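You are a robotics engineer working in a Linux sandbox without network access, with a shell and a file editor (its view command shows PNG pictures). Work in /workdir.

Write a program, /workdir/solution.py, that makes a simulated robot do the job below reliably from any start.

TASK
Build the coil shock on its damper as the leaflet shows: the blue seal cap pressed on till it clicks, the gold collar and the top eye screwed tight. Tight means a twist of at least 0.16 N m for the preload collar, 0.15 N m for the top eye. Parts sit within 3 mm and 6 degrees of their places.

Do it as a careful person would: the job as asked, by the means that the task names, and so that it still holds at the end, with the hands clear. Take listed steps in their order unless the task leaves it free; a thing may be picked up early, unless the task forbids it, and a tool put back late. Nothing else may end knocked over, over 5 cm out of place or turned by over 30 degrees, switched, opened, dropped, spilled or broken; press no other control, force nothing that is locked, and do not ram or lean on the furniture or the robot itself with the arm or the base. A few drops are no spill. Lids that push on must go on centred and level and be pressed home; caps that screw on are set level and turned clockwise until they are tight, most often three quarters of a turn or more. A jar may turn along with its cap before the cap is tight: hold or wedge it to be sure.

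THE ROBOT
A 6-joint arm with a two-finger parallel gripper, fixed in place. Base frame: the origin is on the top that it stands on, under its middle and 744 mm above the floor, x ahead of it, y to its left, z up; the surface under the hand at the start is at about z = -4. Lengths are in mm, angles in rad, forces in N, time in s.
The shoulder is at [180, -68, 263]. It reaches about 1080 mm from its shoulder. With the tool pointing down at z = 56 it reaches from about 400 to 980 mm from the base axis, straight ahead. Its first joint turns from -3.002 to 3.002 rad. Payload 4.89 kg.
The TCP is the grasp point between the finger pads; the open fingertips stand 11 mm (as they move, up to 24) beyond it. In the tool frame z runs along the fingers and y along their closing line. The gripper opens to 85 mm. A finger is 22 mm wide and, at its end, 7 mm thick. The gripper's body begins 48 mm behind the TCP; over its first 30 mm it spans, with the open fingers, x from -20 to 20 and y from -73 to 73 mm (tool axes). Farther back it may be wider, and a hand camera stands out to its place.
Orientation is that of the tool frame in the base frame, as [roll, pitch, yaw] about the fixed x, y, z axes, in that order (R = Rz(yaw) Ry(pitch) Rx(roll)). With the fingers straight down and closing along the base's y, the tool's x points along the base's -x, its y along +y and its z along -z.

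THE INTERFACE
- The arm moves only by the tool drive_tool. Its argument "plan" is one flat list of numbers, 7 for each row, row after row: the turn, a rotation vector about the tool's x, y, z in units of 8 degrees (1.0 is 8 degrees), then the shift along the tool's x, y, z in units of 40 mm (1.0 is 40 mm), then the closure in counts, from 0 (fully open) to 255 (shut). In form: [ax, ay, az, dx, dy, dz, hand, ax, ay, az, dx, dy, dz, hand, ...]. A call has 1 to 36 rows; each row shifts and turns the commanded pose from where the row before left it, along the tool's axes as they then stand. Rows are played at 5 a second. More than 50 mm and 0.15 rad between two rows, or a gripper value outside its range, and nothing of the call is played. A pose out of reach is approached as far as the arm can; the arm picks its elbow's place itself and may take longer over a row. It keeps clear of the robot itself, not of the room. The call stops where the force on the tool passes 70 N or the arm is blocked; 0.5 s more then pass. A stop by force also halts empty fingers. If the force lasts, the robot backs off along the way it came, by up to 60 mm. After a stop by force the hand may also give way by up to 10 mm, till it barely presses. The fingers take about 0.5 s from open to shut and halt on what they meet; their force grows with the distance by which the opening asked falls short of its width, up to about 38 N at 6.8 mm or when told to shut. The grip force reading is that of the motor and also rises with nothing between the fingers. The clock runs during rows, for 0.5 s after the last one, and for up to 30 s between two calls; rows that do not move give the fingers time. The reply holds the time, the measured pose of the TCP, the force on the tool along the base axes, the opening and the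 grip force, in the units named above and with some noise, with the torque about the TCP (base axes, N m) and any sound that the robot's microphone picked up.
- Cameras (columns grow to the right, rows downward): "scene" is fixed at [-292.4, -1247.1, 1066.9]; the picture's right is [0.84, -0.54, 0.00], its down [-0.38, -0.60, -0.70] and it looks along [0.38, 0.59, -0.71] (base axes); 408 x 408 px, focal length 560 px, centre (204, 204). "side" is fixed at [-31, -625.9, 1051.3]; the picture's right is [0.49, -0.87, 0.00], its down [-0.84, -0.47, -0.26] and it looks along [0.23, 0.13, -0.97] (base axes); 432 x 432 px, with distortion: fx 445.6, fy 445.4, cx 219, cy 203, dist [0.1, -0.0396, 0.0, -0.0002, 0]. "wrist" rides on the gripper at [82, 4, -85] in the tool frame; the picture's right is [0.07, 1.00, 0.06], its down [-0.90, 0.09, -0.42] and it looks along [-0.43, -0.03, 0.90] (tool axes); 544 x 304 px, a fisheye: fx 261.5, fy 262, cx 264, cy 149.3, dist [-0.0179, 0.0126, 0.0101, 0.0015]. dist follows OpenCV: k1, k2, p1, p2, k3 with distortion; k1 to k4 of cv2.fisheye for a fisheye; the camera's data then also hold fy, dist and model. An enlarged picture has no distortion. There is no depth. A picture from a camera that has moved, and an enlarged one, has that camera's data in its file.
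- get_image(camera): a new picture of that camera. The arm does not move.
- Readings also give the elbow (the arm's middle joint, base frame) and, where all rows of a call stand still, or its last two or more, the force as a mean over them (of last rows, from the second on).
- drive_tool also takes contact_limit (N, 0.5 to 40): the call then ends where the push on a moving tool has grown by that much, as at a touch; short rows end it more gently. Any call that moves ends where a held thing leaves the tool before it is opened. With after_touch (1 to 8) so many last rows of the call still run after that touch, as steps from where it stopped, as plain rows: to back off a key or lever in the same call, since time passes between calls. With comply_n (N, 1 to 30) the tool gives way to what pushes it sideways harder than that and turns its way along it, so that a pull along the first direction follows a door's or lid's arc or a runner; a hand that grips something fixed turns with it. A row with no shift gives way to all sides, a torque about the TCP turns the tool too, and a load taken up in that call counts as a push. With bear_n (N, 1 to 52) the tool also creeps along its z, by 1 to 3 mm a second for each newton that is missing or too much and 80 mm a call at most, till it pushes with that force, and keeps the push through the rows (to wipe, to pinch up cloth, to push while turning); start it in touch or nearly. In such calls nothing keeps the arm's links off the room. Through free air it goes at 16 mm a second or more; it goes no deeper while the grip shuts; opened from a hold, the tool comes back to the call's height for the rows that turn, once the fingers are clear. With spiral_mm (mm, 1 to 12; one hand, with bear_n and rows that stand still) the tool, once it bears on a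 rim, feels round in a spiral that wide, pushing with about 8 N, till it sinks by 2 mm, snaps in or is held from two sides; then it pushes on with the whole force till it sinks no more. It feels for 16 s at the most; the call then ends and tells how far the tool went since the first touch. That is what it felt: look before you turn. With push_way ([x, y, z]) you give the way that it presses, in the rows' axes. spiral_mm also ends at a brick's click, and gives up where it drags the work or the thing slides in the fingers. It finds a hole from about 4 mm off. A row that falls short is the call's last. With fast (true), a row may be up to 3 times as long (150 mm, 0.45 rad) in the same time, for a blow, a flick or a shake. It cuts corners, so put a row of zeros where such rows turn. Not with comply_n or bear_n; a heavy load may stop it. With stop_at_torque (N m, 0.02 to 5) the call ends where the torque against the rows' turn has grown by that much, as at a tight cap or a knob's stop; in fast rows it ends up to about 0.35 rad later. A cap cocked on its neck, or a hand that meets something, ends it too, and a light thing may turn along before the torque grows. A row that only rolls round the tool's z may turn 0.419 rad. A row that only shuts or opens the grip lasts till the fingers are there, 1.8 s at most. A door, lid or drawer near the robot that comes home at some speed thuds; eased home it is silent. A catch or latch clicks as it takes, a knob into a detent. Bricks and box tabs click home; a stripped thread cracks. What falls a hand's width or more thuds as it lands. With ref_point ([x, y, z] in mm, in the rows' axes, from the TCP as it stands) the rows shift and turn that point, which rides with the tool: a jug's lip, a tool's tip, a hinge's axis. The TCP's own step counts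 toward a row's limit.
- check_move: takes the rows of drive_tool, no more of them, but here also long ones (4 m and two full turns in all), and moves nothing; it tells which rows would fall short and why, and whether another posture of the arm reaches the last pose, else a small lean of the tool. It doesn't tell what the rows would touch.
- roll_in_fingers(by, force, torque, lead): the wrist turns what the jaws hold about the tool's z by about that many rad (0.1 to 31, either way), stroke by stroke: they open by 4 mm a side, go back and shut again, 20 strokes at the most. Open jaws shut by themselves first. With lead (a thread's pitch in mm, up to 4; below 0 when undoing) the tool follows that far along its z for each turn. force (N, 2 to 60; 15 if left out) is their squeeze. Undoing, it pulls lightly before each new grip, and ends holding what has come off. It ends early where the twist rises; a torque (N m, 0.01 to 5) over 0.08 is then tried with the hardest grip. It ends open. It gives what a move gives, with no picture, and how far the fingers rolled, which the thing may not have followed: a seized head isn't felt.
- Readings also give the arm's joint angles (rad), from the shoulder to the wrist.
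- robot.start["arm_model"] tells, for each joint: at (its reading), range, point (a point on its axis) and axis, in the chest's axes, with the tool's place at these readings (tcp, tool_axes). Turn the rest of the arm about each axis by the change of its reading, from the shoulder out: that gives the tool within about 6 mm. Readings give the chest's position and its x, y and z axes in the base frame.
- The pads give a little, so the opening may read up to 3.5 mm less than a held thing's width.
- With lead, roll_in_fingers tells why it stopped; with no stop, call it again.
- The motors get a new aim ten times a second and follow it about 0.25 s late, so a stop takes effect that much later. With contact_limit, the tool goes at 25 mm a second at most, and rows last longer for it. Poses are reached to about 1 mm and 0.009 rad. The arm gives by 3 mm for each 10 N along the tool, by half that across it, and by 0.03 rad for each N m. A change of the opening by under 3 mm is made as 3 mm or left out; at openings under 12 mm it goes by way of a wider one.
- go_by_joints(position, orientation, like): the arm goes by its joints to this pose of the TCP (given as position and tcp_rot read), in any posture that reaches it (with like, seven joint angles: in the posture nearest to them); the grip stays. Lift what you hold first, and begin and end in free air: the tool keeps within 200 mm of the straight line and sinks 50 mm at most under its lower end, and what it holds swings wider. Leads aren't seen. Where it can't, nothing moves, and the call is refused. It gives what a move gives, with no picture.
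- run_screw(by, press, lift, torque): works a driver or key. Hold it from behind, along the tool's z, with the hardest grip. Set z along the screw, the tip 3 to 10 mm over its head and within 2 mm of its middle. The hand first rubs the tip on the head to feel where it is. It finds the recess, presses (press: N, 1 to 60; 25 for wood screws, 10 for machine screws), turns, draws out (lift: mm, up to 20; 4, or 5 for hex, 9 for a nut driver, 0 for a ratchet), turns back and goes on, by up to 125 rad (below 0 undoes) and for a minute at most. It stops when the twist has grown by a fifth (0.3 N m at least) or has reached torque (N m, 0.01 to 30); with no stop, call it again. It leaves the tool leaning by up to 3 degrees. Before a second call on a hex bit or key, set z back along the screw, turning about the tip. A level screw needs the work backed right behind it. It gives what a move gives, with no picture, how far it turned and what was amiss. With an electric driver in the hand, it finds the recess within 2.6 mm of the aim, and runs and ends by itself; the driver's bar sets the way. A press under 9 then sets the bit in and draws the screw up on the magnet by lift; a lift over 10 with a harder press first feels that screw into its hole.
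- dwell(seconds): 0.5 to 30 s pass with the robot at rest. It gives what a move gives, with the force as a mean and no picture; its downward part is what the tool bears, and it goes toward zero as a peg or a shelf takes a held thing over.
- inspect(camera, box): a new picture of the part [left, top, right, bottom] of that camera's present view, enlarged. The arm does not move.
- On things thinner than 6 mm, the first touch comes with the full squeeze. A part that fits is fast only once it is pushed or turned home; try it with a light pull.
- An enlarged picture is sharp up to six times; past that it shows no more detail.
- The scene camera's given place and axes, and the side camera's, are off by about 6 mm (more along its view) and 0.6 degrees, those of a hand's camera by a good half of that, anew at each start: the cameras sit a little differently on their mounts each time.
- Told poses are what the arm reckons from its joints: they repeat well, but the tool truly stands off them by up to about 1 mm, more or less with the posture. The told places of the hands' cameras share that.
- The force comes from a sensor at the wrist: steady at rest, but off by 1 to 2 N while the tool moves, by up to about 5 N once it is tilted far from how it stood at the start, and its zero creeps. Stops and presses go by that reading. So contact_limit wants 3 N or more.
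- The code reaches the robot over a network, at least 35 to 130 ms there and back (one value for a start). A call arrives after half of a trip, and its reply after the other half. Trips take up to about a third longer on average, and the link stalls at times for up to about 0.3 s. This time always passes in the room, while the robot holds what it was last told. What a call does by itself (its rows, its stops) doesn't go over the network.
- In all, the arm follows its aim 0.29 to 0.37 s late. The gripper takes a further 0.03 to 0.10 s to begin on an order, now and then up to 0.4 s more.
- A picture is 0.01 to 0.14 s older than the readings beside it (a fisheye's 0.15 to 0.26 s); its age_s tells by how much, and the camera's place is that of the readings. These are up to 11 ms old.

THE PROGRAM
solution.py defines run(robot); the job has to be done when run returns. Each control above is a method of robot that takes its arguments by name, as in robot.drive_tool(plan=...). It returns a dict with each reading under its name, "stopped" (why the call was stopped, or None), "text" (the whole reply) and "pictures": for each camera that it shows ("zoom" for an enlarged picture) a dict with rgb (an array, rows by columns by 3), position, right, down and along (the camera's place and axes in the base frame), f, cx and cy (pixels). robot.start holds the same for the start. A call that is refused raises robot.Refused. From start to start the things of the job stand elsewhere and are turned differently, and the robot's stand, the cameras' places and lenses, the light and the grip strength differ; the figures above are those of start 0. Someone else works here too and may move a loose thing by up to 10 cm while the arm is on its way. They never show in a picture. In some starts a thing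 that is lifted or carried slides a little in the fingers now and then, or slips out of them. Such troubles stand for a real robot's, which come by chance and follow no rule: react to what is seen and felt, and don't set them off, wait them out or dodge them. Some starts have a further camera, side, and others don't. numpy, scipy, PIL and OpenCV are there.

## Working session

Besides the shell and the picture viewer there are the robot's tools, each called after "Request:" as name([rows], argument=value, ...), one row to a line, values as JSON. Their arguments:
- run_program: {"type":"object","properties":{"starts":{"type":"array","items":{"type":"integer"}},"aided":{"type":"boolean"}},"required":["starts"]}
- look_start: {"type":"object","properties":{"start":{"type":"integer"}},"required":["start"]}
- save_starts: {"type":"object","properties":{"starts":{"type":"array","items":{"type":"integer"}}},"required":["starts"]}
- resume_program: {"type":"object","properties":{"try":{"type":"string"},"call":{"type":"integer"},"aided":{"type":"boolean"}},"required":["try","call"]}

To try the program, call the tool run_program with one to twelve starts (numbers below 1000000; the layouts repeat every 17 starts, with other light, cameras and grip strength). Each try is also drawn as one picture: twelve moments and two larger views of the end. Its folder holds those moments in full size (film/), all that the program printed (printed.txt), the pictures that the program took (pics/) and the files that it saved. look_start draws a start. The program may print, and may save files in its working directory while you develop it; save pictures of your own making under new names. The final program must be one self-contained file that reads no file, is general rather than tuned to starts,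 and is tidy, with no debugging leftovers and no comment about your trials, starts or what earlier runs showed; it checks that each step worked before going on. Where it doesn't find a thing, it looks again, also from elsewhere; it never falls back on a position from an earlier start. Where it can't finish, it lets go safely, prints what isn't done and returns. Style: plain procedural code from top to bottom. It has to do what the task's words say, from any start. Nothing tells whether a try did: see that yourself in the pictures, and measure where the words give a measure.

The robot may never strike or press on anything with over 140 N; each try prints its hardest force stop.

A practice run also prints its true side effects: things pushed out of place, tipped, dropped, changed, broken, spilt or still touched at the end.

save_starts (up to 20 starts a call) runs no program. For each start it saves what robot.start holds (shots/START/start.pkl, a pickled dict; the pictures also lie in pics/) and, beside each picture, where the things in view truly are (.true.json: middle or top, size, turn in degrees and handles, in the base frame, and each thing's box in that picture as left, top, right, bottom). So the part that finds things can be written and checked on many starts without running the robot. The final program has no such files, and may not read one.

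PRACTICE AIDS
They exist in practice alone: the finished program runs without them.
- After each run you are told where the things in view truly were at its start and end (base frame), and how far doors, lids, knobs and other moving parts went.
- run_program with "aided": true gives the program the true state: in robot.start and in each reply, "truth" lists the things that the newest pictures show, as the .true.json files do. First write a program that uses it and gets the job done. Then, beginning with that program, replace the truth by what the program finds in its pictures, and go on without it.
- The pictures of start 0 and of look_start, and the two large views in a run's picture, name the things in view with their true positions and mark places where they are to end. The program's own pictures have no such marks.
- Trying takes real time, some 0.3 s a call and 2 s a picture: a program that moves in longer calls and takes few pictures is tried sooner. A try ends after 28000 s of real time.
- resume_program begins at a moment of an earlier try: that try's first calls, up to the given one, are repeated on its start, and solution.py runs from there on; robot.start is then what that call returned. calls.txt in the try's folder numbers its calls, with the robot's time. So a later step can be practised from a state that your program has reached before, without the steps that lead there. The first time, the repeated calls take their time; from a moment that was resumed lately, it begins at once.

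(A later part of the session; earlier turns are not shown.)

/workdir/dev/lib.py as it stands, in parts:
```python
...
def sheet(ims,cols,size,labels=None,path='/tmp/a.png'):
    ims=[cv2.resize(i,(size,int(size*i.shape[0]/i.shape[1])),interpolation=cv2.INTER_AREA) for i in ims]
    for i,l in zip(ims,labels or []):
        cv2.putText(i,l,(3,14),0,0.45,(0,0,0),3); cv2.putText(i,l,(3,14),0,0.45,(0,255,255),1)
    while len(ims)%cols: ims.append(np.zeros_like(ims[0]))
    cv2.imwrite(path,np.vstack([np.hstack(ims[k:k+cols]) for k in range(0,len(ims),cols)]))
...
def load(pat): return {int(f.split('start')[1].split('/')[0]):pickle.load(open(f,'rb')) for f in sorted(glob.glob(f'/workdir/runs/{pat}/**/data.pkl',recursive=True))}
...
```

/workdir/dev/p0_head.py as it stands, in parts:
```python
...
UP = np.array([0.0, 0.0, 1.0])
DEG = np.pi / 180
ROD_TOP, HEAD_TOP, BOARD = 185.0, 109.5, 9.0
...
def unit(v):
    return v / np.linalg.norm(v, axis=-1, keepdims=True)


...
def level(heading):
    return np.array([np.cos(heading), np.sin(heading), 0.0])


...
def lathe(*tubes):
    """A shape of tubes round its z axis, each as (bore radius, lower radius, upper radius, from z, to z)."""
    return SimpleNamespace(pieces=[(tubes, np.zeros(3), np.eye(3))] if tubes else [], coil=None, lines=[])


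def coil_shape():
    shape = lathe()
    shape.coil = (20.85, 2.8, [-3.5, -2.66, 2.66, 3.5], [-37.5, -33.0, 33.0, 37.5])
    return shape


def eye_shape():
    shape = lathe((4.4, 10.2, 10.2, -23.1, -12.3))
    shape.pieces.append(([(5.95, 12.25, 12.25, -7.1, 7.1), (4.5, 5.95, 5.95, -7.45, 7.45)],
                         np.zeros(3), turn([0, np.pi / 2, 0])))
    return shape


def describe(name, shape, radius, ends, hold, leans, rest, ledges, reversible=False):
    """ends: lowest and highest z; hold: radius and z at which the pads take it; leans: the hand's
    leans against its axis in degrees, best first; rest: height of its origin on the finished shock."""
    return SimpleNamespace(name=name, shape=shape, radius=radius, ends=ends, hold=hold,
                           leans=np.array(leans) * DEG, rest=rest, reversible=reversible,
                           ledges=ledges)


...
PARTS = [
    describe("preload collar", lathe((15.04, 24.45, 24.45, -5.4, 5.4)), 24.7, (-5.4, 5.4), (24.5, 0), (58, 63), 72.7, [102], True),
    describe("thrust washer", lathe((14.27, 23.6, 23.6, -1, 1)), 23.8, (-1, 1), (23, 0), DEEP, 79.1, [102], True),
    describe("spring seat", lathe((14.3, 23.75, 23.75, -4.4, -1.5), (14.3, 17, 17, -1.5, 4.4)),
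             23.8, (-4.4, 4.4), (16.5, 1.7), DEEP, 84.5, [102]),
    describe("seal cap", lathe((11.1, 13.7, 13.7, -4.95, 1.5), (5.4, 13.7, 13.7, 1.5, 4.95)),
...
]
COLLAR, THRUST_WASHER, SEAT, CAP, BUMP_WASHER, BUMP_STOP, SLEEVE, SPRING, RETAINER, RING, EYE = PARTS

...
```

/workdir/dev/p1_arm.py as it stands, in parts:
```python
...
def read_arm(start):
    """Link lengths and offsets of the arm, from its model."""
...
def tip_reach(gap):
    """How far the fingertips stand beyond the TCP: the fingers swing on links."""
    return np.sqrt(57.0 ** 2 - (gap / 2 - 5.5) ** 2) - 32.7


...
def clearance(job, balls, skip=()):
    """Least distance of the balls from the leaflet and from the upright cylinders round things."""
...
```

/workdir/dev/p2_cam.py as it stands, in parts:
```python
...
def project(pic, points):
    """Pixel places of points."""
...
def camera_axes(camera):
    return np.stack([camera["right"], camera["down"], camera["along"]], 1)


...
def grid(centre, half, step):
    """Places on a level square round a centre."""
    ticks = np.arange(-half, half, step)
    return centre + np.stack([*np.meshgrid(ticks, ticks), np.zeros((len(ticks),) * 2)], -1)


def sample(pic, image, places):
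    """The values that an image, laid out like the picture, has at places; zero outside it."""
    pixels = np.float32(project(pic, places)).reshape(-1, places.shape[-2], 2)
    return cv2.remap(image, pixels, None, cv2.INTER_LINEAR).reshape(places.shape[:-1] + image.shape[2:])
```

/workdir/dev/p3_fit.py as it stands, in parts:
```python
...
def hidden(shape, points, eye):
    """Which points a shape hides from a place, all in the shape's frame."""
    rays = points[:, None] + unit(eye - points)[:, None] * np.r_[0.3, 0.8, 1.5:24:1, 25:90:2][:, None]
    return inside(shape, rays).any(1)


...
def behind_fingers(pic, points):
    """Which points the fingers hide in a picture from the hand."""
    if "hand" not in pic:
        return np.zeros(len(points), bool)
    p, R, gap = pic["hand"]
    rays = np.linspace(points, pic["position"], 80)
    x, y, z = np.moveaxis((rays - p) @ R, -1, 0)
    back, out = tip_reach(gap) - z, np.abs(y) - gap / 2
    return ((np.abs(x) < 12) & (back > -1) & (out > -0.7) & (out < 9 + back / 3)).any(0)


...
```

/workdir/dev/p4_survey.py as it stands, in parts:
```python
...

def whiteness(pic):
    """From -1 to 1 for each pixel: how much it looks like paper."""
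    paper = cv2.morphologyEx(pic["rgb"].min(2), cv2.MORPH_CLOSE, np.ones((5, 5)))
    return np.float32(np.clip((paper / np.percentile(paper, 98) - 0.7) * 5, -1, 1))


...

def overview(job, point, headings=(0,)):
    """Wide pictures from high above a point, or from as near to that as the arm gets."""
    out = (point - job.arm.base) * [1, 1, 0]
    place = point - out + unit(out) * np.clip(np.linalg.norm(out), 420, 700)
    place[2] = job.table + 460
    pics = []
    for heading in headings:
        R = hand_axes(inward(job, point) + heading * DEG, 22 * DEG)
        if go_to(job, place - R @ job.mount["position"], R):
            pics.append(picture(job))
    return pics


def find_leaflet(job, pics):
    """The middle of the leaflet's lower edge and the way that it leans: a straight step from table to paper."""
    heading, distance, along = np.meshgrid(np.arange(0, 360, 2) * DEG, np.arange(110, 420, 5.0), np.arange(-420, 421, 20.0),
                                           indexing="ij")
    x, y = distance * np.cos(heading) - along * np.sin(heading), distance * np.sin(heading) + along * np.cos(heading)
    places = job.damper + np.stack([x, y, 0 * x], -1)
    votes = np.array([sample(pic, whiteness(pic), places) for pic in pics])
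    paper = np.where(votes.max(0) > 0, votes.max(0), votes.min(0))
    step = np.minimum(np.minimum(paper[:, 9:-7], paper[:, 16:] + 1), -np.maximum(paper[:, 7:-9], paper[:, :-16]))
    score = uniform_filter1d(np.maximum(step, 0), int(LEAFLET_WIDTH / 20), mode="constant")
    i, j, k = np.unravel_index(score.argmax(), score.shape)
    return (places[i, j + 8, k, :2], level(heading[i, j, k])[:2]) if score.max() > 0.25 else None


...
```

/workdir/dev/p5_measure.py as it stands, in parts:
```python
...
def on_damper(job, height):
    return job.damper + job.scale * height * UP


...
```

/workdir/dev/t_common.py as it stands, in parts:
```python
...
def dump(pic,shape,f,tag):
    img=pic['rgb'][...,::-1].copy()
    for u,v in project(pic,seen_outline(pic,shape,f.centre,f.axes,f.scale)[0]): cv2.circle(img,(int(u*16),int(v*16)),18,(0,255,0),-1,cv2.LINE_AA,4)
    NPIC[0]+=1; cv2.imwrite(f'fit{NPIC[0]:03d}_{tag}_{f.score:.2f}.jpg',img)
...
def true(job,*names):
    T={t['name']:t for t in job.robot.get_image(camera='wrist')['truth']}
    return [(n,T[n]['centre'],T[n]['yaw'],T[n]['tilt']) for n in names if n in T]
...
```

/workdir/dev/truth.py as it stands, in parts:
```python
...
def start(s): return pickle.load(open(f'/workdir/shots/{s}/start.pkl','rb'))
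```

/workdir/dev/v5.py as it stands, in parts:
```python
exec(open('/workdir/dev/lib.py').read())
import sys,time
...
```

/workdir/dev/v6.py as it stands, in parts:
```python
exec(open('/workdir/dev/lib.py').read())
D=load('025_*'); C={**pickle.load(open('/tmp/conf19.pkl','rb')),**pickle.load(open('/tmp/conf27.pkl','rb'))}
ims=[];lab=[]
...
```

View /tmp/a.png

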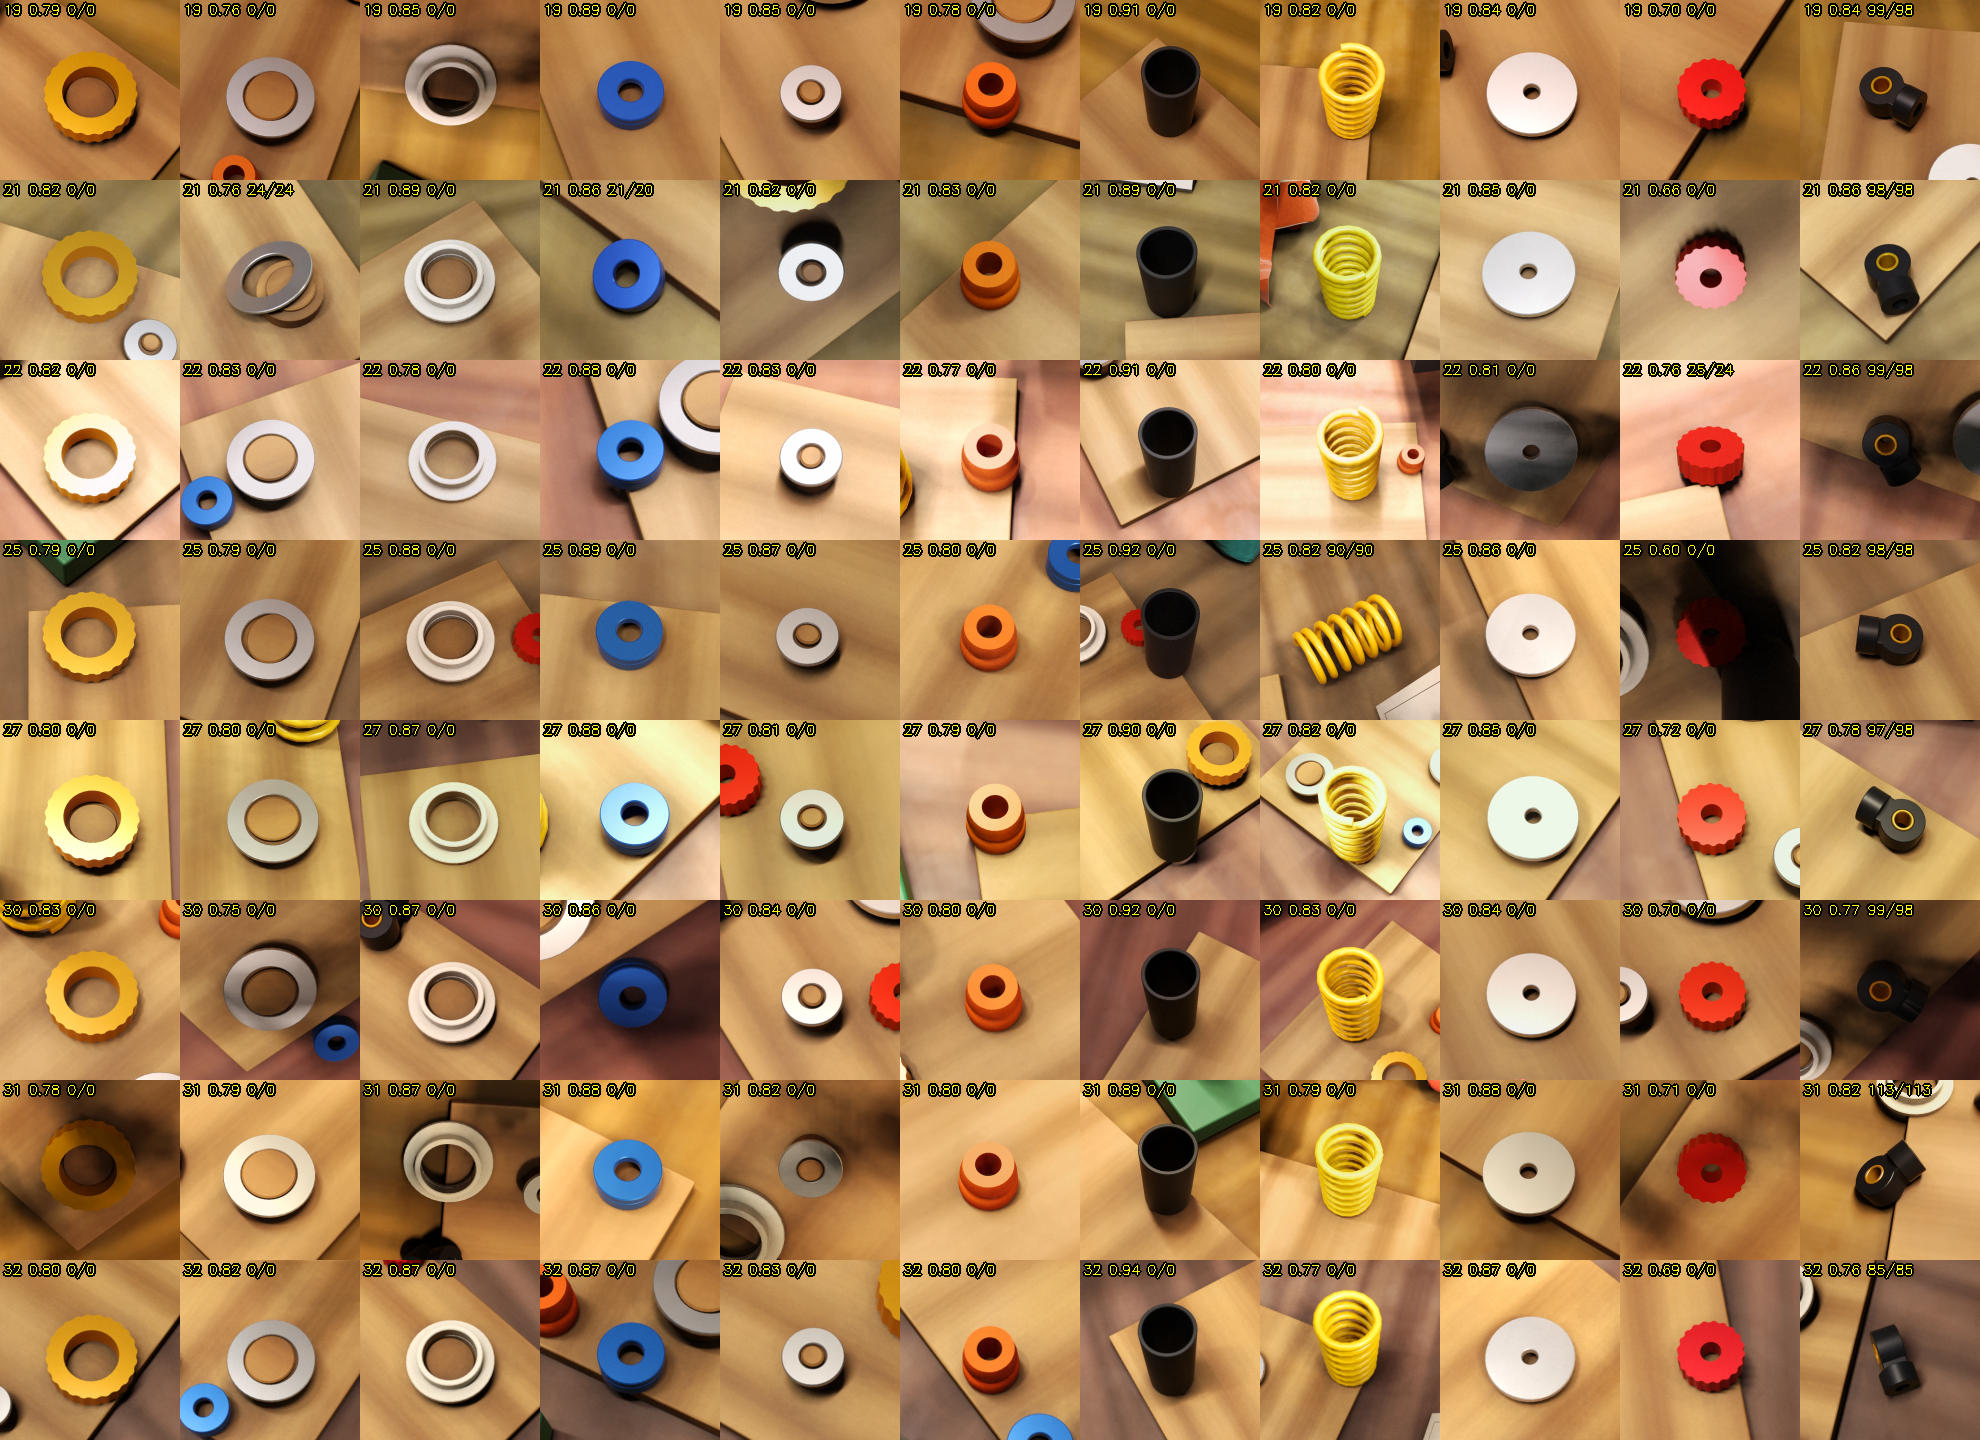

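```bash
cd /workdir; cat > dev/v7.py <<'E'
exec(open('/workdir/dev/lib.py').read())
D=load('025_*'); C={**pickle.load(open('/tmp/conf19.pkl','rb')),**pickle.load(open('/tmp/conf27.pkl','rb'))}
STEEL=((-180,180),(0,0.3),(0.2,1)); BLACK=((-180,180),(0,1),(0,0.25)); GOLD=((30,65),(0.55,1),(0.25,1)); 
COL=[GOLD,STEEL,STEEL,((-170,-100),(0.25,1),(0.1,1)),STEEL,((8,32),(0.65,1),(0.25,1)),BLACK,GOLD,STEEL,((-25,14),(0.35,1),(0.12,1)),BLACK]
def coloured(rgb,col):
    hsv=cv2.cvtColor(cv2.GaussianBlur(np.float32(rgb)/255,None,1),cv2.COLOR_RGB2HSV); hsv[...,0]=(hsv[...,0]+180)%360-180
    lo,hi=np.array(col).T
    return np.float32(((hsv>=lo)&(hsv<=hi+1e-3)).all(2))
def stats(pic,q,f):
    size=f.scale*np.hypot(q.radius,q.ends[0])
    ray=unit(f.centre-pic['position']); A=camera_axes(pic)
    places=f.centre+size*ray+grid(np.zeros(3),size*1.25+5,1.0)@A.T
    sil=hidden(q.shape,((places-f.centre)@f.axes/f.scale).reshape(-1,3),(pic['position']-f.centre)@f.axes/f.scale).reshape(places.shape[:2])
    m=sample(pic,coloured(pic['rgb'],COL[[p.name for p in PARTS].index(q.name)]),places)
    d=cv2.distanceTransform(np.uint8(~sil),cv2.DIST_L2,3); rim=(d>1.5)&(d<5)
    return m[sil].mean(),m[rim].mean()
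S={}
for (s,a,b),f in C.items():
    q=[p for p in PARTS if p.name==b][0]; S[s,a,b]=(f.score,*stats(D[s]['close'][a],q,f))
pickle.dump(S,open('/tmp/S.pkl','wb'))
for q in PARTS:
    print(q.name,'own',' '.join('%2d/%2d/%d'%tuple(np.array(S[s,q.name,q.name])*99) for s in D))
    for p in PARTS:
        r=[S[s,p.name,q.name] for s in D]
        if p is not q and any(x[0]>0.55 and x[1]>0.1 for x in r): print('      on',p.name.ljust(16),' '.join('%2d/%2d/%d'%tuple(np.array(x)*99) for x in r if x[0]>0.55 and x[1]>0.1))
E
python3 dev/v7.py
```

```text
preload collar own 78/77/13 80/98/0 81/ 8/0 78/78/3 78/31/21 82/77/12 77/75/0 79/78/24
      on thrust washer    73/11/85
      on spring seat      62/17/68
      on coil spring      60/89/88 58/81/81 57/72/65 59/55/54 60/95/91 60/77/88 59/91/95
thrust washer own 75/91/0 75/91/0 82/95/0 78/93/0 79/92/0 74/91/0 78/92/0 81/94/0
      on preload collar   63/91/8
      on spring seat      74/72/6 77/96/6 71/83/7 80/89/5 74/77/6 77/86/5 78/31/4 73/83/6
      on dust sleeve      63/17/5 59/17/4
      on coil spring      56/34/14
spring seat own 83/72/0 87/95/0 77/82/0 86/88/0 86/77/0 85/84/0 86/32/0 85/82/0
      on preload collar   67/80/9 62/27/0
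      on thrust washer    67/82/0 78/74/0 70/86/0 70/84/0 68/82/0 68/82/0 73/83/0 70/85/0
      on coil spring      56/26/22
seal cap own 87/92/0 85/94/0 86/93/0 87/94/0 86/50/0 85/95/0 87/93/0 86/95/0
bump washer own 84/96/0 81/97/0 82/97/0 85/97/0 80/95/0 83/96/0 80/91/0 82/96/0
      on seal cap         65/64/10
      on spring retainer  61/46/35
      on top eye          75/85/7
bump stop own 77/87/43 82/90/0 76/47/0 79/94/0 78/53/0 79/94/3 79/44/2 78/84/1
      on bump washer      67/16/61
dust sleeve own 90/94/4 88/94/6 89/81/0 90/97/0 88/83/14 91/88/3 88/84/12 93/88/0
coil spring own 80/92/63 81/79/1 79/69/0 81/94/2 81/56/11 81/94/9 78/78/92 76/91/22
spring retainer own 83/95/0 84/96/0 80/75/0 84/95/0 83/95/0 82/95/0 86/94/0 86/95/0
      on thrust washer    58/63/0 55/60/0 54/60/0 57/59/0 57/60/0
      on spring seat      68/51/0 55/66/0 65/59/0 65/55/0 68/23/0 55/58/0
      on coil spring      56/12/5
rebound ring own 68/97/0 65/50/1 75/98/2 59/73/0 71/94/0 69/96/0 70/97/0 67/98/0
top eye own 83/80/5 85/83/0 84/91/25 81/82/6 77/39/11 75/92/81 81/86/15 75/80/8
      on bump washer      54/16/16 56/10/1
      on dust sleeve      57/90/54
```

```bash
cd /workdir; cat > dev/v8.py <<'E'
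import json,glob,numpy as np
names=["preload collar","thrust washer","spring seat","seal cap","bump washer","bump stop","dust sleeve","coil spring","spring retainer","rebound ring","top eye"]
for s in range(17):
    T={}
    for k in (s,s+17):
      for f in glob.glob(f'shots/{k}/pics/*.true.json'):
        j=json.load(open(f)); j=j if isinstance(j,list) else j.get('things',j)
        for t in j: T.setdefault(t['name'],t)
    if s==0:
        for n,t in T.items():
            if n not in names: print(t)
    out=[]
    for n,t in T.items():
        if n in names or 'board' in n or 'shock' in n or 'size' not in t: continue
        a=np.radians(t['yaw']); R=np.array([[np.cos(a),-np.sin(a)],[np.sin(a),np.cos(a)]])
        ds=sorted((round(float(np.linalg.norm(np.maximum(np.abs((np.array(T[p]['centre'][:2])-t['centre'][:2])@R)-np.array(t['size'][:2])/2,0)))),p) for p in names if p in T)
        out.append((n,t['size'],ds[:2]))
    P=np.array([T[p]['centre'] for p in names if p in T]); r=np.hypot(P[:,0],P[:,1])
    print(s,out,P[r.argmin()])
E
python3 dev/v8.py
```

```text
{'name': 'shock damper', 'centre': [215.0, -451.0, 89.0], 'size': [119.0, 89.0, 185.0], 'yaw': 175.0, 'tilt': 0, 'foot_top_z': [-4.0, 181.0], 'box': [361, 307, 396, 348]}
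0 [] [ 219. -275.    9.]
1 [] [ 211. -213.   10.]
2 [] [ 312. -188.   15.]
3 [] [ 36. 343.   6.]
4 [] [220. 232.  11.]
5 [] [ 198. -216.   12.]
6 [] [ 257. -188.   11.]
7 [] [ 342. -117.   42.]
8 [] [ 197. -246.   12.]
9 [] [ 265. -202.   51.]
10 [] [286. -20.  13.]
11 [] [338. -81.   9.]
12 [] [ 212. -268.   14.]
13 [] [ 300. -146.   46.]
14 [] [ 238. -227.   41.]
15 [] [346. -76.   6.]
16 [] [ 303. -168.   50.]
```

```bash
cd /workdir; python3 - <<'E'
s=open('dev/p0_head.py').read()
a=s.index('def describe('); b=s.index('COLLAR, THRUST_WASHER')
s=s[:a]+'''def describe(name, colour, shape, radius, ends, hold, leans, rest, ledges, reversible=False):
    """ends: lowest and highest z. hold: radius and z at which the pads take it. leans: the hand's leans
    against its axis in degrees, best first. rest: height of its origin on the finished shock.
    ledges: heights on the damper at which its lower end may catch."""
    return SimpleNamespace(name=name, colour=colour, shape=shape, radius=radius, ends=ends, hold=hold,
                           leans=np.array(leans) * DEG, rest=rest, ledges=ledges, reversible=reversible,
                           size=np.hypot(radius, ends[0]))


# Ranges of hue in degrees, saturation and brightness.
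STEEL, BLACK = [(-60, 300), (0, 0.3), (0.2, 1)], [(-60, 300), (0, 1), (0, 0.27)]
RED, ORANGE = [(-25, 15), (0.35, 1), (0.12, 1)], [(8, 32), (0.65, 1), (0.25, 1)]
YELLOW, BLUE = [(30, 65), (0.5, 1), (0.25, 1)], [(195, 260), (0.2, 1), (0.1, 1)]
GREEN = [(70, 195), (0.1, 1), (0.1, 1)]

DEEP, SHALLOW = (54, 47, 40, 34), (22, 12, 32, 54, 44, 0)
PARTS = [
    describe("preload collar", YELLOW, lathe((15.04, 24.45, 24.45, -5.4, 5.4)),
             24.7, (-5.4, 5.4), (24.5, 0), (58, 63), 72.7, [102], True),
    describe("thrust washer", STEEL, lathe((14.27, 23.6, 23.6, -1, 1)),
             23.8, (-1, 1), (23, 0), DEEP, 79.1, [102], True),
    describe("spring seat", STEEL, lathe((14.3, 23.75, 23.75, -4.4, -1.5), (14.3, 17, 17, -1.5, 4.4)),
             23.8, (-4.4, 4.4), (16.5, 1.7), DEEP, 84.5, [102]),
    describe("seal cap", BLUE, lathe((11.1, 13.7, 13.7, -4.95, 1.5), (5.4, 13.7, 13.7, 1.5, 4.95)),
             13.9, (-4.95, 4.95), (13.4, 0.5), DEEP, 108.3, [157]),
    describe("bump washer", STEEL, lathe((5.6, 12.15, 12.15, -1, 1)),
             12.4, (-1, 1), (12, 0), DEEP, 114.3, [163.6], True),
    describe("bump stop", ORANGE,
             lathe((5.26, 12.6, 12.8, -8.9, -3.5), (5.26, 12.8, 11, -3.5, 1), (5.26, 11.55, 10.45, 1, 8.9)),
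             13, (-8.9, 8.9), (12.5, 0), DEEP, 124.3, [185, 163.6]),
    describe("dust sleeve", BLACK, lathe((14.7, 16.9, 16.9, -30.7, 30.7)),
             17, (-30.7, 30.7), (16.5, 15), SHALLOW, 119.3, [132, 113.5], True),
    describe("coil spring", YELLOW, coil_shape(),
             24, (-40.4, 40.4), (23.5, 20), SHALLOW, 123.3, [150], True),
    describe("spring retainer", STEEL, lathe((4.48, 17, 17, -4.4, 0.8), (4.48, 23.6, 23.6, 0.8, 4.4)),
             23.8, (-4.4, 4.4), (23, 2.6), SHALLOW, 163.3, [185]),
    describe("rebound ring", RED, lathe((4.28, 13.66, 13.66, -4.4, 4.4)),
             13.9, (-4.4, 4.4), (13.6, 0.5), SHALLOW, 172.3, [185], True),
    describe("top eye", BLACK, eye_shape(),
             12.4, (-23.1, 12.3), (12.3, 0), (60, 70, 50, 80, 90, -50, -40, -60), 199.8, []),
]
'''+s[b:]
open('dev/p0_head.py','w').write(s)
E
cat >> dev/p2_cam.py <<'E'


def coloured(rgb, colour):
    """Which pixels have a colour."""
    hsv = cv2.cvtColor(cv2.GaussianBlur(np.float32(rgb) / 256, None, 0.8), cv2.COLOR_RGB2HSV)
    hsv[..., 0] = (hsv[..., 0] + 60) % 360 - 60
    low, high = np.transpose(colour)
    return ((hsv >= low) & (hsv <= high)).all(2)


def standing_out(job, pic):
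    """Which pixels of an enlarged picture are unlike nearly all those on a circle of 55 mm round them."""
    if "odd" not in pic:
        red, green, blue = cv2.split(np.log(cv2.GaussianBlur(np.float32(pic["rgb"]), None, 0.8) + 12))
        tone = np.dstack([red - green, blue - green, 0.35 * green])
        radius = 55 * pic["f"] * pic["along"][2] / (job.table - pic["position"][2])
        around = [cv2.warpAffine(tone, np.c_[np.eye(2), radius * level(k * np.pi / 8)[:2]], tone.shape[1::-1],
                                 borderMode=cv2.BORDER_REPLICATE) for k in range(16)]
        pic["odd"] = sum(np.linalg.norm(tone - other, axis=2) < 0.15 for other in around) < 3
    return pic["odd"]
E
cat > dev/p55_search.py <<'E'


# ---------------------------------------------------------------- finding the loose parts

def share_map(pics, masks, places):
    """For each place, the share of the pictures that show it in which it falls on the mask."""
    total = np.zeros(places.shape[:2] + (2,))
    for pic, mask in zip(pics, masks):
        p, R, gap = pic["hand"]
        tips = project(pic, p + np.array([[13, y, tip_reach(gap) + 3] for y in (-50, 50)]) @ R.T)
        layers = np.float32(np.dstack([mask, np.ones_like(mask)]))
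        layers[max(int(tips[:, 1].min()), 0):] = 0
        total += sample(pic, layers, places)
    return total[..., 0] / np.maximum(total[..., 1], 1)


def likely_places(job, part, pics):
    """Places where wide pictures show something of a part's colour and size, the likeliest first."""
    places = grid(on_damper(job, BOARD + max(-part.ends[0] * (part is not EYE) - 8, 8)), 620, 3)
    share = share_map(pics, [coloured(pic["rgb"], part.colour) & standing_out(job, pic) for pic in pics], places)
    r = np.linalg.norm(grid(np.zeros(3), 39, 3)[1:, 1:], axis=2) / job.scale
    outer = 16 if part is EYE else part.radius
    bore = 14 if part in (COLLAR, THRUST_WASHER, SEAT) else 0
    body = (r >= bore) & (r < outer)
    margin = (r < bore - 3) | (r > outer + 3) & (r < outer + 10)
    score = cv2.filter2D(share, -1, body / body.sum() - margin / margin.sum() * (0.3 if part.size > 30 else 1))
    peaks = (score == cv2.dilate(score, np.ones((13, 13)))) & (score > 0.1)
    return places[peaks][np.argsort(-score[peaks])]


def colour_match(job, part, pic, found):
    """The share of a fitted part's image that has its colour, less that share of a strip round it."""
    size = job.scale * part.size
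    behind = found.centre + size * unit(found.centre - pic["position"])
    places = behind + grid(np.zeros(3), 1.25 * size + 5, 1) @ camera_axes(pic).T
    points, eye = ((v - found.centre) @ found.axes / job.scale for v in (places.reshape(-1, 3), pic["position"]))
    body = hidden(part.shape, points, eye).reshape(places.shape[:2])
    apart = cv2.distanceTransform(np.uint8(~body), cv2.DIST_L2, 3)
    has = sample(pic, np.float32(coloured(pic["rgb"], part.colour) & standing_out(job, pic)), places)
    return has[body].mean() - has[(apart > 1.5) & (apart < 5)].mean() if body.any() else 0.0
E
cat > dev/v7.py <<'E'
exec(open('/workdir/dev/lib.py').read())
D=load('025_*'); C={**pickle.load(open('/tmp/conf19.pkl','rb')),**pickle.load(open('/tmp/conf27.pkl','rb'))}
S={}
for (s,a,b),f in C.items():
    q=[p for p in PARTS if p.name==b][0]; S[s,a,b]=(f.score,colour_match(SimpleNamespace(**D[s]['job']),q,D[s]['close'][a],f))
for p in PARTS:
    print(p.name.ljust(16),end='')
    for s in D:
        m={q.name:S[s,p.name,q.name][0]+0.15*S[s,p.name,q.name][1] for q in PARTS if S[s,p.name,q.name][1]>0.03}
        own=m.pop(p.name,0); r=max(m,key=m.get) if m else '-'
        print(f' {own*100:3.0f}({S[s,p.name,p.name][1]*100:2.0f}) {r.split()[-1][:4]:4}{m.get(r,0)*100:3.0f} |',end='')
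    print()
for s,d in D.items():
    job=SimpleNamespace(**d['job']); job.posts={k:v for k,v in job.posts.items() if k in('stand','rod','stack')}
    print(s,end=': ')
    for p in PARTS:
        L=likely_places(job,p,[t for _,t in d['tiles']]); L=np.array([x for x in L if clearance(job,np.array([[*x[:2],job.table,0]]))>0])
        e=np.linalg.norm((L-d['truth'][p.name]['centre'])[:,:2],axis=1); print(f'{e.argmin()}/{len(L)} {e.min():.0f} |',end=' ')
    print()
E
mv dev/p55_search.py dev/p5_z_search.py; time python3 dev/v7.py
```

```text
preload collar    91(78) eye  44 |  97(100) spri 20 |  83( 5) seat 74 |  91(79) stop 48 |  84(26) seat 67 |  95(78) stop 40 |  89(76) slee 25 |  92(77) stop 42 |
thrust washer     90(93) seat 80 |  90(92) seat 90 |  98(97) seat 85 |  93(94) seat 84 |  94(94) seat 82 |  89(93) seat 81 |  93(94) seat 87 |  96(96) seat 84 |
spring seat       95(73) wash 85 | 103(96) wash 92 |  91(82) wash 84 | 101(89) wash 94 |  99(78) wash 86 |  99(85) wash 90 |  92(33) wash 83 |  99(83) wash 86 |
seal cap         103(94) slee 53 | 101(96) slee 23 | 102(95) eye  44 | 103(98) -     0 |  94(42) wash 74 | 101(97) slee 18 | 103(95) stop 54 | 102(97) eye  42 |
bump washer      100(97) eye  58 |  97(98) reta 40 |  98(99) eye  56 | 101(99) stop 68 |  96(96) eye  59 |  99(97) stop 61 |  95(90) eye  45 |  98(97) stop 58 |
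bump stop         90(80) ring 50 |  97(91) ring 50 |  84(48) ring 48 |  95(96) ring 47 |  88(54) ring 44 |  94(92) ring 44 |  87(43) ring 48 |  92(83) ring 55 |
dust sleeve      105(93) eye  57 | 103(91) wash 52 | 103(83) eye  58 | 107(98) eye  33 | 100(70) wash 66 | 105(86) wash 62 | 100(73) eye  56 | 107(89) eye  64 |
coil spring       92(69) coll 62 |  94(80) wash 52 |  91(72) coll 60 |  97(95) coll 58 |  89(43) wash 59 |  97(95) coll 62 |  90(69) seat 59 |  90(86) -     0 |
spring retainer   98(96) wash 55 | 100(97) seat 58 |  92(76) seat 58 | 100(97) wash 64 |  99(97) seat 61 |  98(96) seat 55 | 102(95) wash 56 | 102(97) seat 61 |
rebound ring      84(98) eye  37 |  73(50) eye  35 |  91(97) eye  33 |  71(74) eye  31 |  87(97) stop 51 |  85(98) stop 40 |  86(99) stop 36 |  83(98) eye  30 |
top eye           96(77) slee 29 |  99(83) slee 55 |  95(62) slee 28 |  94(79) stop 57 |  83(32) wash 88 |  84(46) stop 65 |  93(72) slee 29 |  87(73) seat 30 |
19: 0/41 7 | 2/21 4 | 0/21 2 | 0/1 1 | 0/19 3 | 0/36 3 | 0/16 1 | 0/20 2 | 0/14 2 | 0/14 1 | 6/18 3 | 
21: 0/10 2 | 1/20 1 | 0/20 1 | 0/1 4 | 0/17 3 | 0/7 3 | 3/15 6 | 0/4 2 | 0/14 2 | 0/5 1 | 0/14 3 | 
22: 0/5 3 | 1/25 3 | 0/25 2 | 0/1 3 | 0/21 2 | 0/7 1 | 0/5 9 | 0/2 3 | 0/11 3 | 0/11 3 | 2/7 4 | 
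25: 0/4 2 | 0/20 2 | 1/20 1 | 0/3 0 | 0/10 1 | 0/14 2 | 0/19 5 | 0/2 9 | 0/9 1 | 0/11 1 | 0/22 1 | 
27: 1/6 11 | 0/33 0 | 1/33 2 | 0/1 3 | 0/20 1 | 2/12 2 | 0/15 8 | 0/3 6 | 0/40 1 | 2/7 2 | 2/22 4 | 
30: 0/5 2 | 1/21 1 | 0/21 1 | 0/1 4 | 0/17 0 | 0/13 1 | 1/16 4 | 0/2 3 | 0/10 2 | 0/15 0 | 2/24 4 | 
31: 0/25 3 | 0/21 1 | 1/21 4 | 0/1 0 | 0/10 1 | 2/57 2 | 3/13 6 | 0/13 1 | 0/11 1 | 1/11 4 | 1/18 4 | 
32: 1/9 1 | 1/21 2 | 0/21 1 | 0/1 1 | 0/15 3 | 0/7 2 | 1/14 4 | 0/4 5 | 0/15 1 | 0/12 2 | 4/21 4 | 
real	0m49.054s
user	0m49.765s
sys	0m3.606s
```

```bash
cd /workdir; python3 - <<'E'
s=open('dev/p5_z_search.py').read()
a=s.index('def likely_places'); b=s.index('def colour_match')
s=s[:a]+'''def not_bare(job, pic):
    """Which pixels show something other than the table or a board."""
    return standing_out(job, pic) | coloured(pic["rgb"], GREEN) | coloured(pic["rgb"], BLACK)


def likely_places(job, part, pics):
    """Places where wide pictures show something of a part's colour and size, the likeliest first."""
    places = grid(on_damper(job, max(part.ends[1], 16)), 620, 3)
    own = share_map(pics, [coloured(pic["rgb"], part.colour) & standing_out(job, pic) for pic in pics], places)
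    taken = share_map(pics, [not_bare(job, pic) for pic in pics], places)
    r = np.linalg.norm(grid(np.zeros(3), 60, 3)[1:, 1:], axis=2) / job.scale
    outer, bore = (16 if part is EYE else part.radius), (14 if part in (COLLAR, THRUST_WASHER, SEAT) else 0)
    body = (r >= bore) & (r < outer)
    margin = (r < bore - 3) | (r > part.size + 3) & (r < part.size + 10)
    score = cv2.filter2D(own, -1, body / body.sum()) - cv2.filter2D(own + taken, -1, margin / margin.sum()) / 2
    peaks = (score == cv2.dilate(score, np.ones((13, 13)))) & (score > 0.05)
    return places[peaks][np.argsort(-score[peaks])]


def mark_clutter(job, pics):
    """Notes what else lies on the table, so that the hand keeps above it."""
    places = grid(on_damper(job, 30), 720, 6)
    taken = cv2.blur(share_map(pics, [not_bare(job, pic) for pic in pics], places), (7, 7))[::5, ::5] > 0.35
    job.posts["clutter"] = [[x, y, 25, job.table + 70] for x, y, _ in places[::5, ::5][taken]
                            if clearance(job, np.array([[x, y, job.table, 0]]), ["unseen"]) > 50]


'''+s[b:]
open('dev/p5_z_search.py','w').write(s)
E
cat > dev/v7.py <<'E'
exec(open('/workdir/dev/lib.py').read())
D=load('025_*'); ims=[]
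for s,d in D.items():
    job=SimpleNamespace(**d['job']); pics=[t for _,t in d['tiles']]; mark_clutter(job,pics)
    G=grid(on_damper(job,15),720,3); im=np.zeros(G.shape); n=np.zeros(G.shape[:2])
    for p in pics: im+=sample(p,p['rgb'],G); n+=sample(p,np.ones(p['rgb'].shape[:2],np.float32),G)
    im=np.uint8(im/np.maximum(n,1)[...,None])[...,::-1].copy()
    for x,y,r,z in job.posts['clutter']: cv2.circle(im,(int((x-G[0,0,0])/3),int((y-G[0,0,1])/3)),int(r/3),(255,0,255),1)
    ims.append(im)
    job.posts={k:v for k,v in job.posts.items() if k in('stand','rod','stack')}
    print(s,end=': ')
    for p in PARTS:
        L=likely_places(job,p,pics); L=np.array([x for x in L if clearance(job,np.array([[*x[:2],job.table,0]]))>0])
        e=np.linalg.norm((L-d['truth'][p.name]['centre'])[:,:2],axis=1); print(f'{e.argmin()}/{len(L)} {e.min():.0f} |',end=' ')
    print()
sheet(ims,4,480)
E
time python3 dev/v7.py
```

```text
19: 0/40 4 | 2/12 4 | 0/9 2 | 0/1 1 | 0/10 3 | 0/32 3 | 0/14 1 | 0/13 9 | 0/16 2 | 0/13 1 | 5/15 3 | 
21: 0/8 2 | 1/15 1 | 0/13 1 | 0/1 1 | 0/12 3 | 0/8 2 | 0/10 3 | 0/5 3 | 0/6 2 | 0/2 1 | 1/9 6 | 
22: 0/4 3 | 1/20 3 | 0/20 2 | 0/1 3 | 0/15 2 | 0/8 1 | 0/6 9 | 0/2 2 | 0/13 3 | 0/10 3 | 1/4 7 | 
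25: 0/7 2 | 0/11 2 | 1/10 2 | 0/2 0 | 0/10 1 | 0/11 2 | 0/13 2 | 0/3 11 | 0/14 1 | 0/9 1 | 1/16 6 | 
27: 4/7 8 | 1/17 0 | 0/17 2 | 0/1 4 | 0/16 2 | 2/5 2 | 0/7 5 | 0/4 7 | 0/10 1 | 2/8 2 | 1/9 4 | 
30: 0/7 2 | 2/10 1 | 0/11 1 | 0/1 4 | 0/11 0 | 0/13 1 | 1/13 5 | 0/2 3 | 0/7 2 | 0/11 0 | 2/15 4 | 
31: 0/23 3 | 0/18 2 | 1/18 4 | 0/1 0 | 0/10 3 | 1/31 2 | 0/9 6 | 0/9 4 | 0/6 1 | 1/8 1 | 0/10 4 | 
32: 1/6 1 | 1/16 2 | 0/18 1 | 0/1 1 | 0/14 3 | 0/4 2 | 1/12 4 | 0/4 5 | 0/13 1 | 0/9 2 | 2/16 2 | 
real	0m39.361s
user	0m38.175s
sys	0m5.176s
```

View /tmp/a.png

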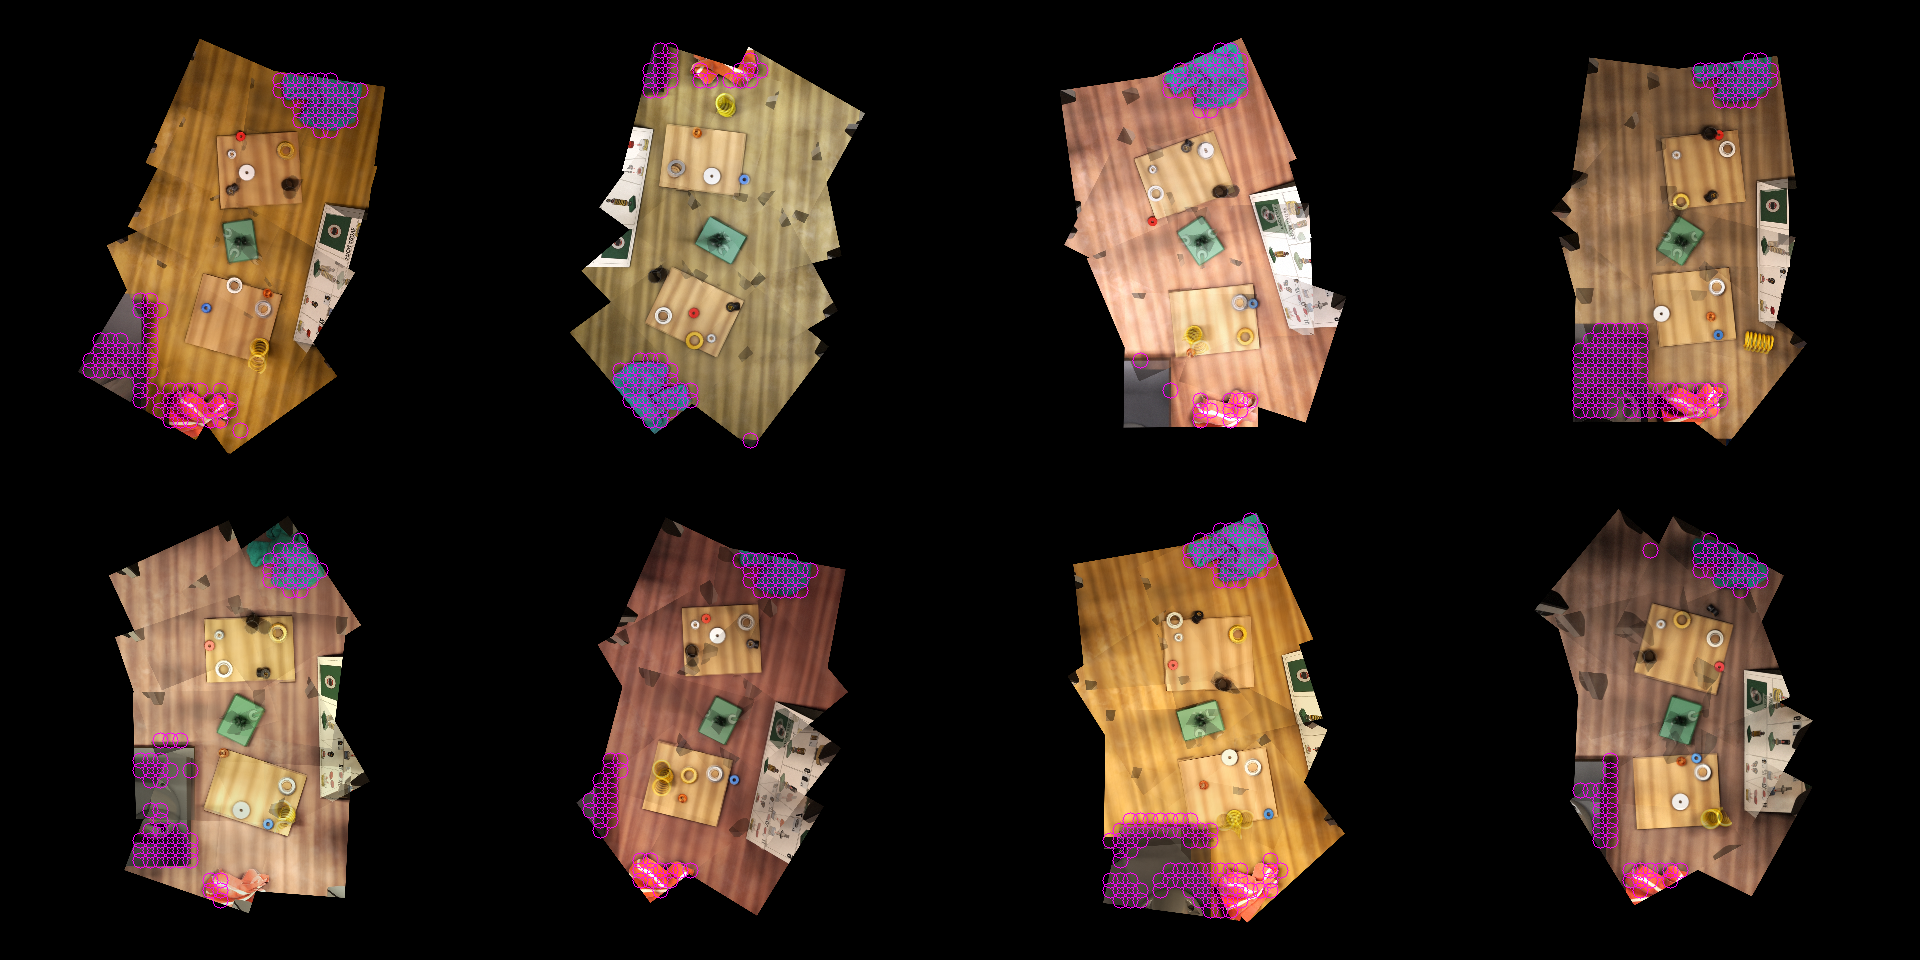

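```bash
cd /workdir; python3 - <<'E'
s=open('dev/p4_survey.py').read()
a=s.index('def whiteness'); b=s.index('def overview')
s=s[:a]+'''def whiteness(pics):
    """From -1 to 1 for each pixel of the pictures: how much it looks like paper."""
    papers = [cv2.morphologyEx(pic["rgb"].min(2), cv2.MORPH_CLOSE, np.ones((5, 5))) for pic in pics]
    white = max(np.percentile(paper, 98) for paper in papers)
    return [np.float32(np.clip((paper / white - 0.66) * 5, -1, 1)) for paper in papers]


def green_spots(job, pic):
    """Places in a picture that may be the damper's green stand, as (doubt, place)."""
    places = grid(job.arm.base * [1, 1, 0] + (job.table + 12) * UP, 1000, 4)
    hue, saturation, value = cv2.split(cv2.cvtColor(sample(pic, np.float32(pic["rgb"]) / 255, places), cv2.COLOR_RGB2HSV))
    on_paper = sample(pic, whiteness([pic])[0], places) > 0.7
    spots = []
    for least_hue, least_saturation in ((95, 0.16), (65, 0.08)):
        green = np.uint8((hue > least_hue) & (hue < 185) & (saturation > least_saturation) & (value > 0.1))
        green = cv2.morphologyEx(green, cv2.MORPH_OPEN, np.ones((3, 3)))
        count, labels = cv2.connectedComponents(cv2.morphologyEx(green, cv2.MORPH_CLOSE, np.ones((11, 11))))
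        for label in range(1, count):
            blob = labels == label
            (u, v), sides, _ = cv2.minAreaRect(np.argwhere(blob)[:, ::-1])
            border = (cv2.dilate(np.uint8(blob), np.ones((15, 15))) > 0) & ~blob
            doubt = np.abs(np.log(4 * (np.sort(sides) + 1) / [98, 128])).sum() + on_paper[border].mean()
            doubt += max(0, np.median(hue[blob]) - 160) / 20
            if doubt < 1.3:
                spots.append((doubt, places[int(v), int(u)] - 12 * UP))
    return spots


'''+s[b:]
s=s.replace("votes = np.array([sample(pic, whiteness(pic), places) for pic in pics])","votes = np.array([sample(pic, white, places) for pic, white in zip(pics, whiteness(pics))])")
open('dev/p4_survey.py','w').write(s)
E
cat > dev/v9.py <<'E'
exec(open('/workdir/dev/lib.py').read())
import json
D=load('025_*')
for s,d in D.items():
    job=SimpleNamespace(**d['job']); job.table=-4; Dm=job.damper
    sp=sorted((x for p in d['over'] for x in green_spots(job,p)),key=lambda x:x[0])
    print(s,[(round(a,2),int(np.linalg.norm((b-Dm)[:2]))) for a,b in sp[:7]])
    f,b=job.leaflet; job.damper=sp[0][1]; foot,back=find_leaflet(job,d['over'])
    print('   leaflet err',round((foot-f)@b),round((foot-f)@[-b[1],b[0]]),round(np.degrees(np.arcsin(b[0]*back[1]-b[1]*back[0]))))
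for s in list(range(34))+[500000,777777,999999]:
    st=pickle.load(open(f'shots/{s}/start.pkl','rb')); job=SimpleNamespace(arm=read_arm(st),table=-4)
    T={}
    for f in glob.glob(f'shots/{s}/pics/*.true.json'):
        j=json.load(open(f)); j=j if isinstance(j,list) else j.get('things',j)
        for t in j: T[t['name']]=t
    if 'shock damper' not in T: print(s,'no truth'); continue
    sp=sorted((x for k,p in st['pictures'].items() if k!='side' for x in green_spots(job,p)),key=lambda x:x[0])
    print(s,[(float(round(a,2)),int(np.linalg.norm((b-T['shock damper']['centre'])[:2]))) for a,b in sp[:4]])
E
time python3 dev/v9.py | sed 's/np.float64//g'
```

```text
19 [((0.06), 5), ((0.06), 2), ((0.07), 10), ((0.13), 2), ((0.15), 2), ((0.17), 10), ((0.46), 284)]
   leaflet err 0 16 -1
21 [((0.03), 6), ((0.04), 6), ((0.04), 6), ((0.08), 7), ((0.56), 21), ((0.78), 34), ((1.0), 315)]
   leaflet err -3 4 0
22 [((0.05), 4), ((0.05), 11), ((0.06), 8), ((0.1), 4), ((0.19), 5), ((0.3), 8), ((0.63), 828)]
   leaflet err -2 6 0
25 [((0.04), 5), ((0.05), 1), ((0.08), 6), ((0.1), 1), ((0.2), 7), ((0.23), 781), ((0.31), 781)]
   leaflet err 3 -51 0
27 [((0.02), 1), ((0.03), 1), ((0.03), 5), ((0.05), 1), ((0.07), 1), ((0.08), 5), ((0.42), 323)]
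   leaflet err 4 13 -1
30 [((0.11), 4), ((0.13), 1), ((0.13), 1), ((0.16), 1), ((0.59), 21), ((0.59), 7), ((0.81), 183)]
   leaflet err -1 -4 0
31 [((0.05), 5), ((0.05), 8), ((0.06), 4), ((0.75), 340), ((0.95), 446), ((0.96), 464), ((0.96), 464)]
   leaflet err 3 14 0
32 [((0.01), 3), ((0.03), 6), ((0.05), 5), ((0.07), 7), ((0.08), 6), ((0.08), 3), ((0.34), 267)]
   leaflet err 0 2 0
0 [(0.04, 25), (0.07, 25), (0.98, 297), (1.07, 888)]
1 [(0.06, 10), (0.08, 18), (0.08, 14), (0.1, 10)]
2 [(0.07, 15), (0.1, 15), (1.03, 295), (1.04, 287)]
3 [(0.03, 1), (0.04, 6), (0.07, 1), (0.1, 6)]
4 [(0.05, 9), (0.06, 9), (0.59, 315), (0.72, 315)]
5 [(0.05, 21), (0.05, 21), (0.37, 22), (0.38, 17)]
6 [(0.12, 9), (0.13, 9), (0.4, 20), (0.4, 20)]
7 [(0.05, 4), (0.09, 13), (0.09, 13), (0.58, 14)]
8 [(0.15, 20), (0.17, 20), (0.27, 11), (0.29, 11)]
9 [(0.23, 12), (0.28, 12), (0.81, 294)]
10 [(0.08, 9), (0.17, 9), (1.08, 285), (1.21, 477)]
11 [(0.12, 8), (0.16, 11), (0.16, 11), (0.16, 8)]
12 [(0.03, 5), (0.06, 7), (0.07, 5), (0.09, 7)]
13 [(0.05, 12), (0.1, 12), (0.17, 13), (0.2, 13)]
14 [(0.03, 14), (0.03, 9), (0.03, 9), (0.07, 12)]
15 [(0.09, 3), (0.15, 3), (0.87, 244), (1.05, 248)]
16 [(0.05, 20), (0.09, 20), (0.52, 834), (0.68, 321)]
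17 [(0.08, 7), (0.08, 7), (0.16, 10), (0.17, 11)]
18 [(0.05, 9), (0.06, 6), (0.08, 9), (0.13, 6)]
19 [(0.02, 33), (0.04, 6), (0.06, 33), (0.11, 6)]
20 [(0.03, 7), (0.05, 7), (0.36, 3), (1.2, 480)]
21 [(0.12, 7), (0.16, 3), (0.18, 22), (0.23, 22)]
22 [(0.09, 16), (0.09, 14), (0.09, 17), (0.14, 16)]
23 [(0.06, 16), (0.08, 16), (0.13, 4), (0.24, 5)]
24 [(0.06, 5), (0.17, 5), (0.28, 50), (0.31, 51)]
25 [(0.04, 16), (0.06, 16), (0.36, 36), (0.59, 29)]
26 [(0.13, 7), (0.16, 7), (0.2, 1), (0.23, 4)]
27 [(0.05, 1), (0.08, 1), (0.22, 7), (0.28, 7)]
28 [(0.1, 7), (0.1, 12), (0.13, 10), (0.17, 12)]
29 [(0.03, 4), (0.05, 9), (0.11, 9), (0.38, 929)]
30 [(0.03, 9), (0.08, 9), (0.25, 6), (0.26, 6)]
31 [(0.04, 1), (0.05, 8), (0.14, 5), (0.82, 457)]
32 [(0.1, 10), (0.13, 10), (0.56, 18), (0.56, 18)]
33 [(0.06, 33), (0.18, 33), (0.29, 11), (0.62, 301)]
500000 [(0.03, 9), (0.06, 9), (0.08, 18), (0.13, 18)]
777777 [(0.06, 3), (0.11, 3), (0.22, 20), (0.27, 20)]
999999 [(0.06, 6), (0.08, 6), (0.46, 34), (0.47, 34)]
real	0m4.160s
user	0m4.214s
sys	0m0.488s
```

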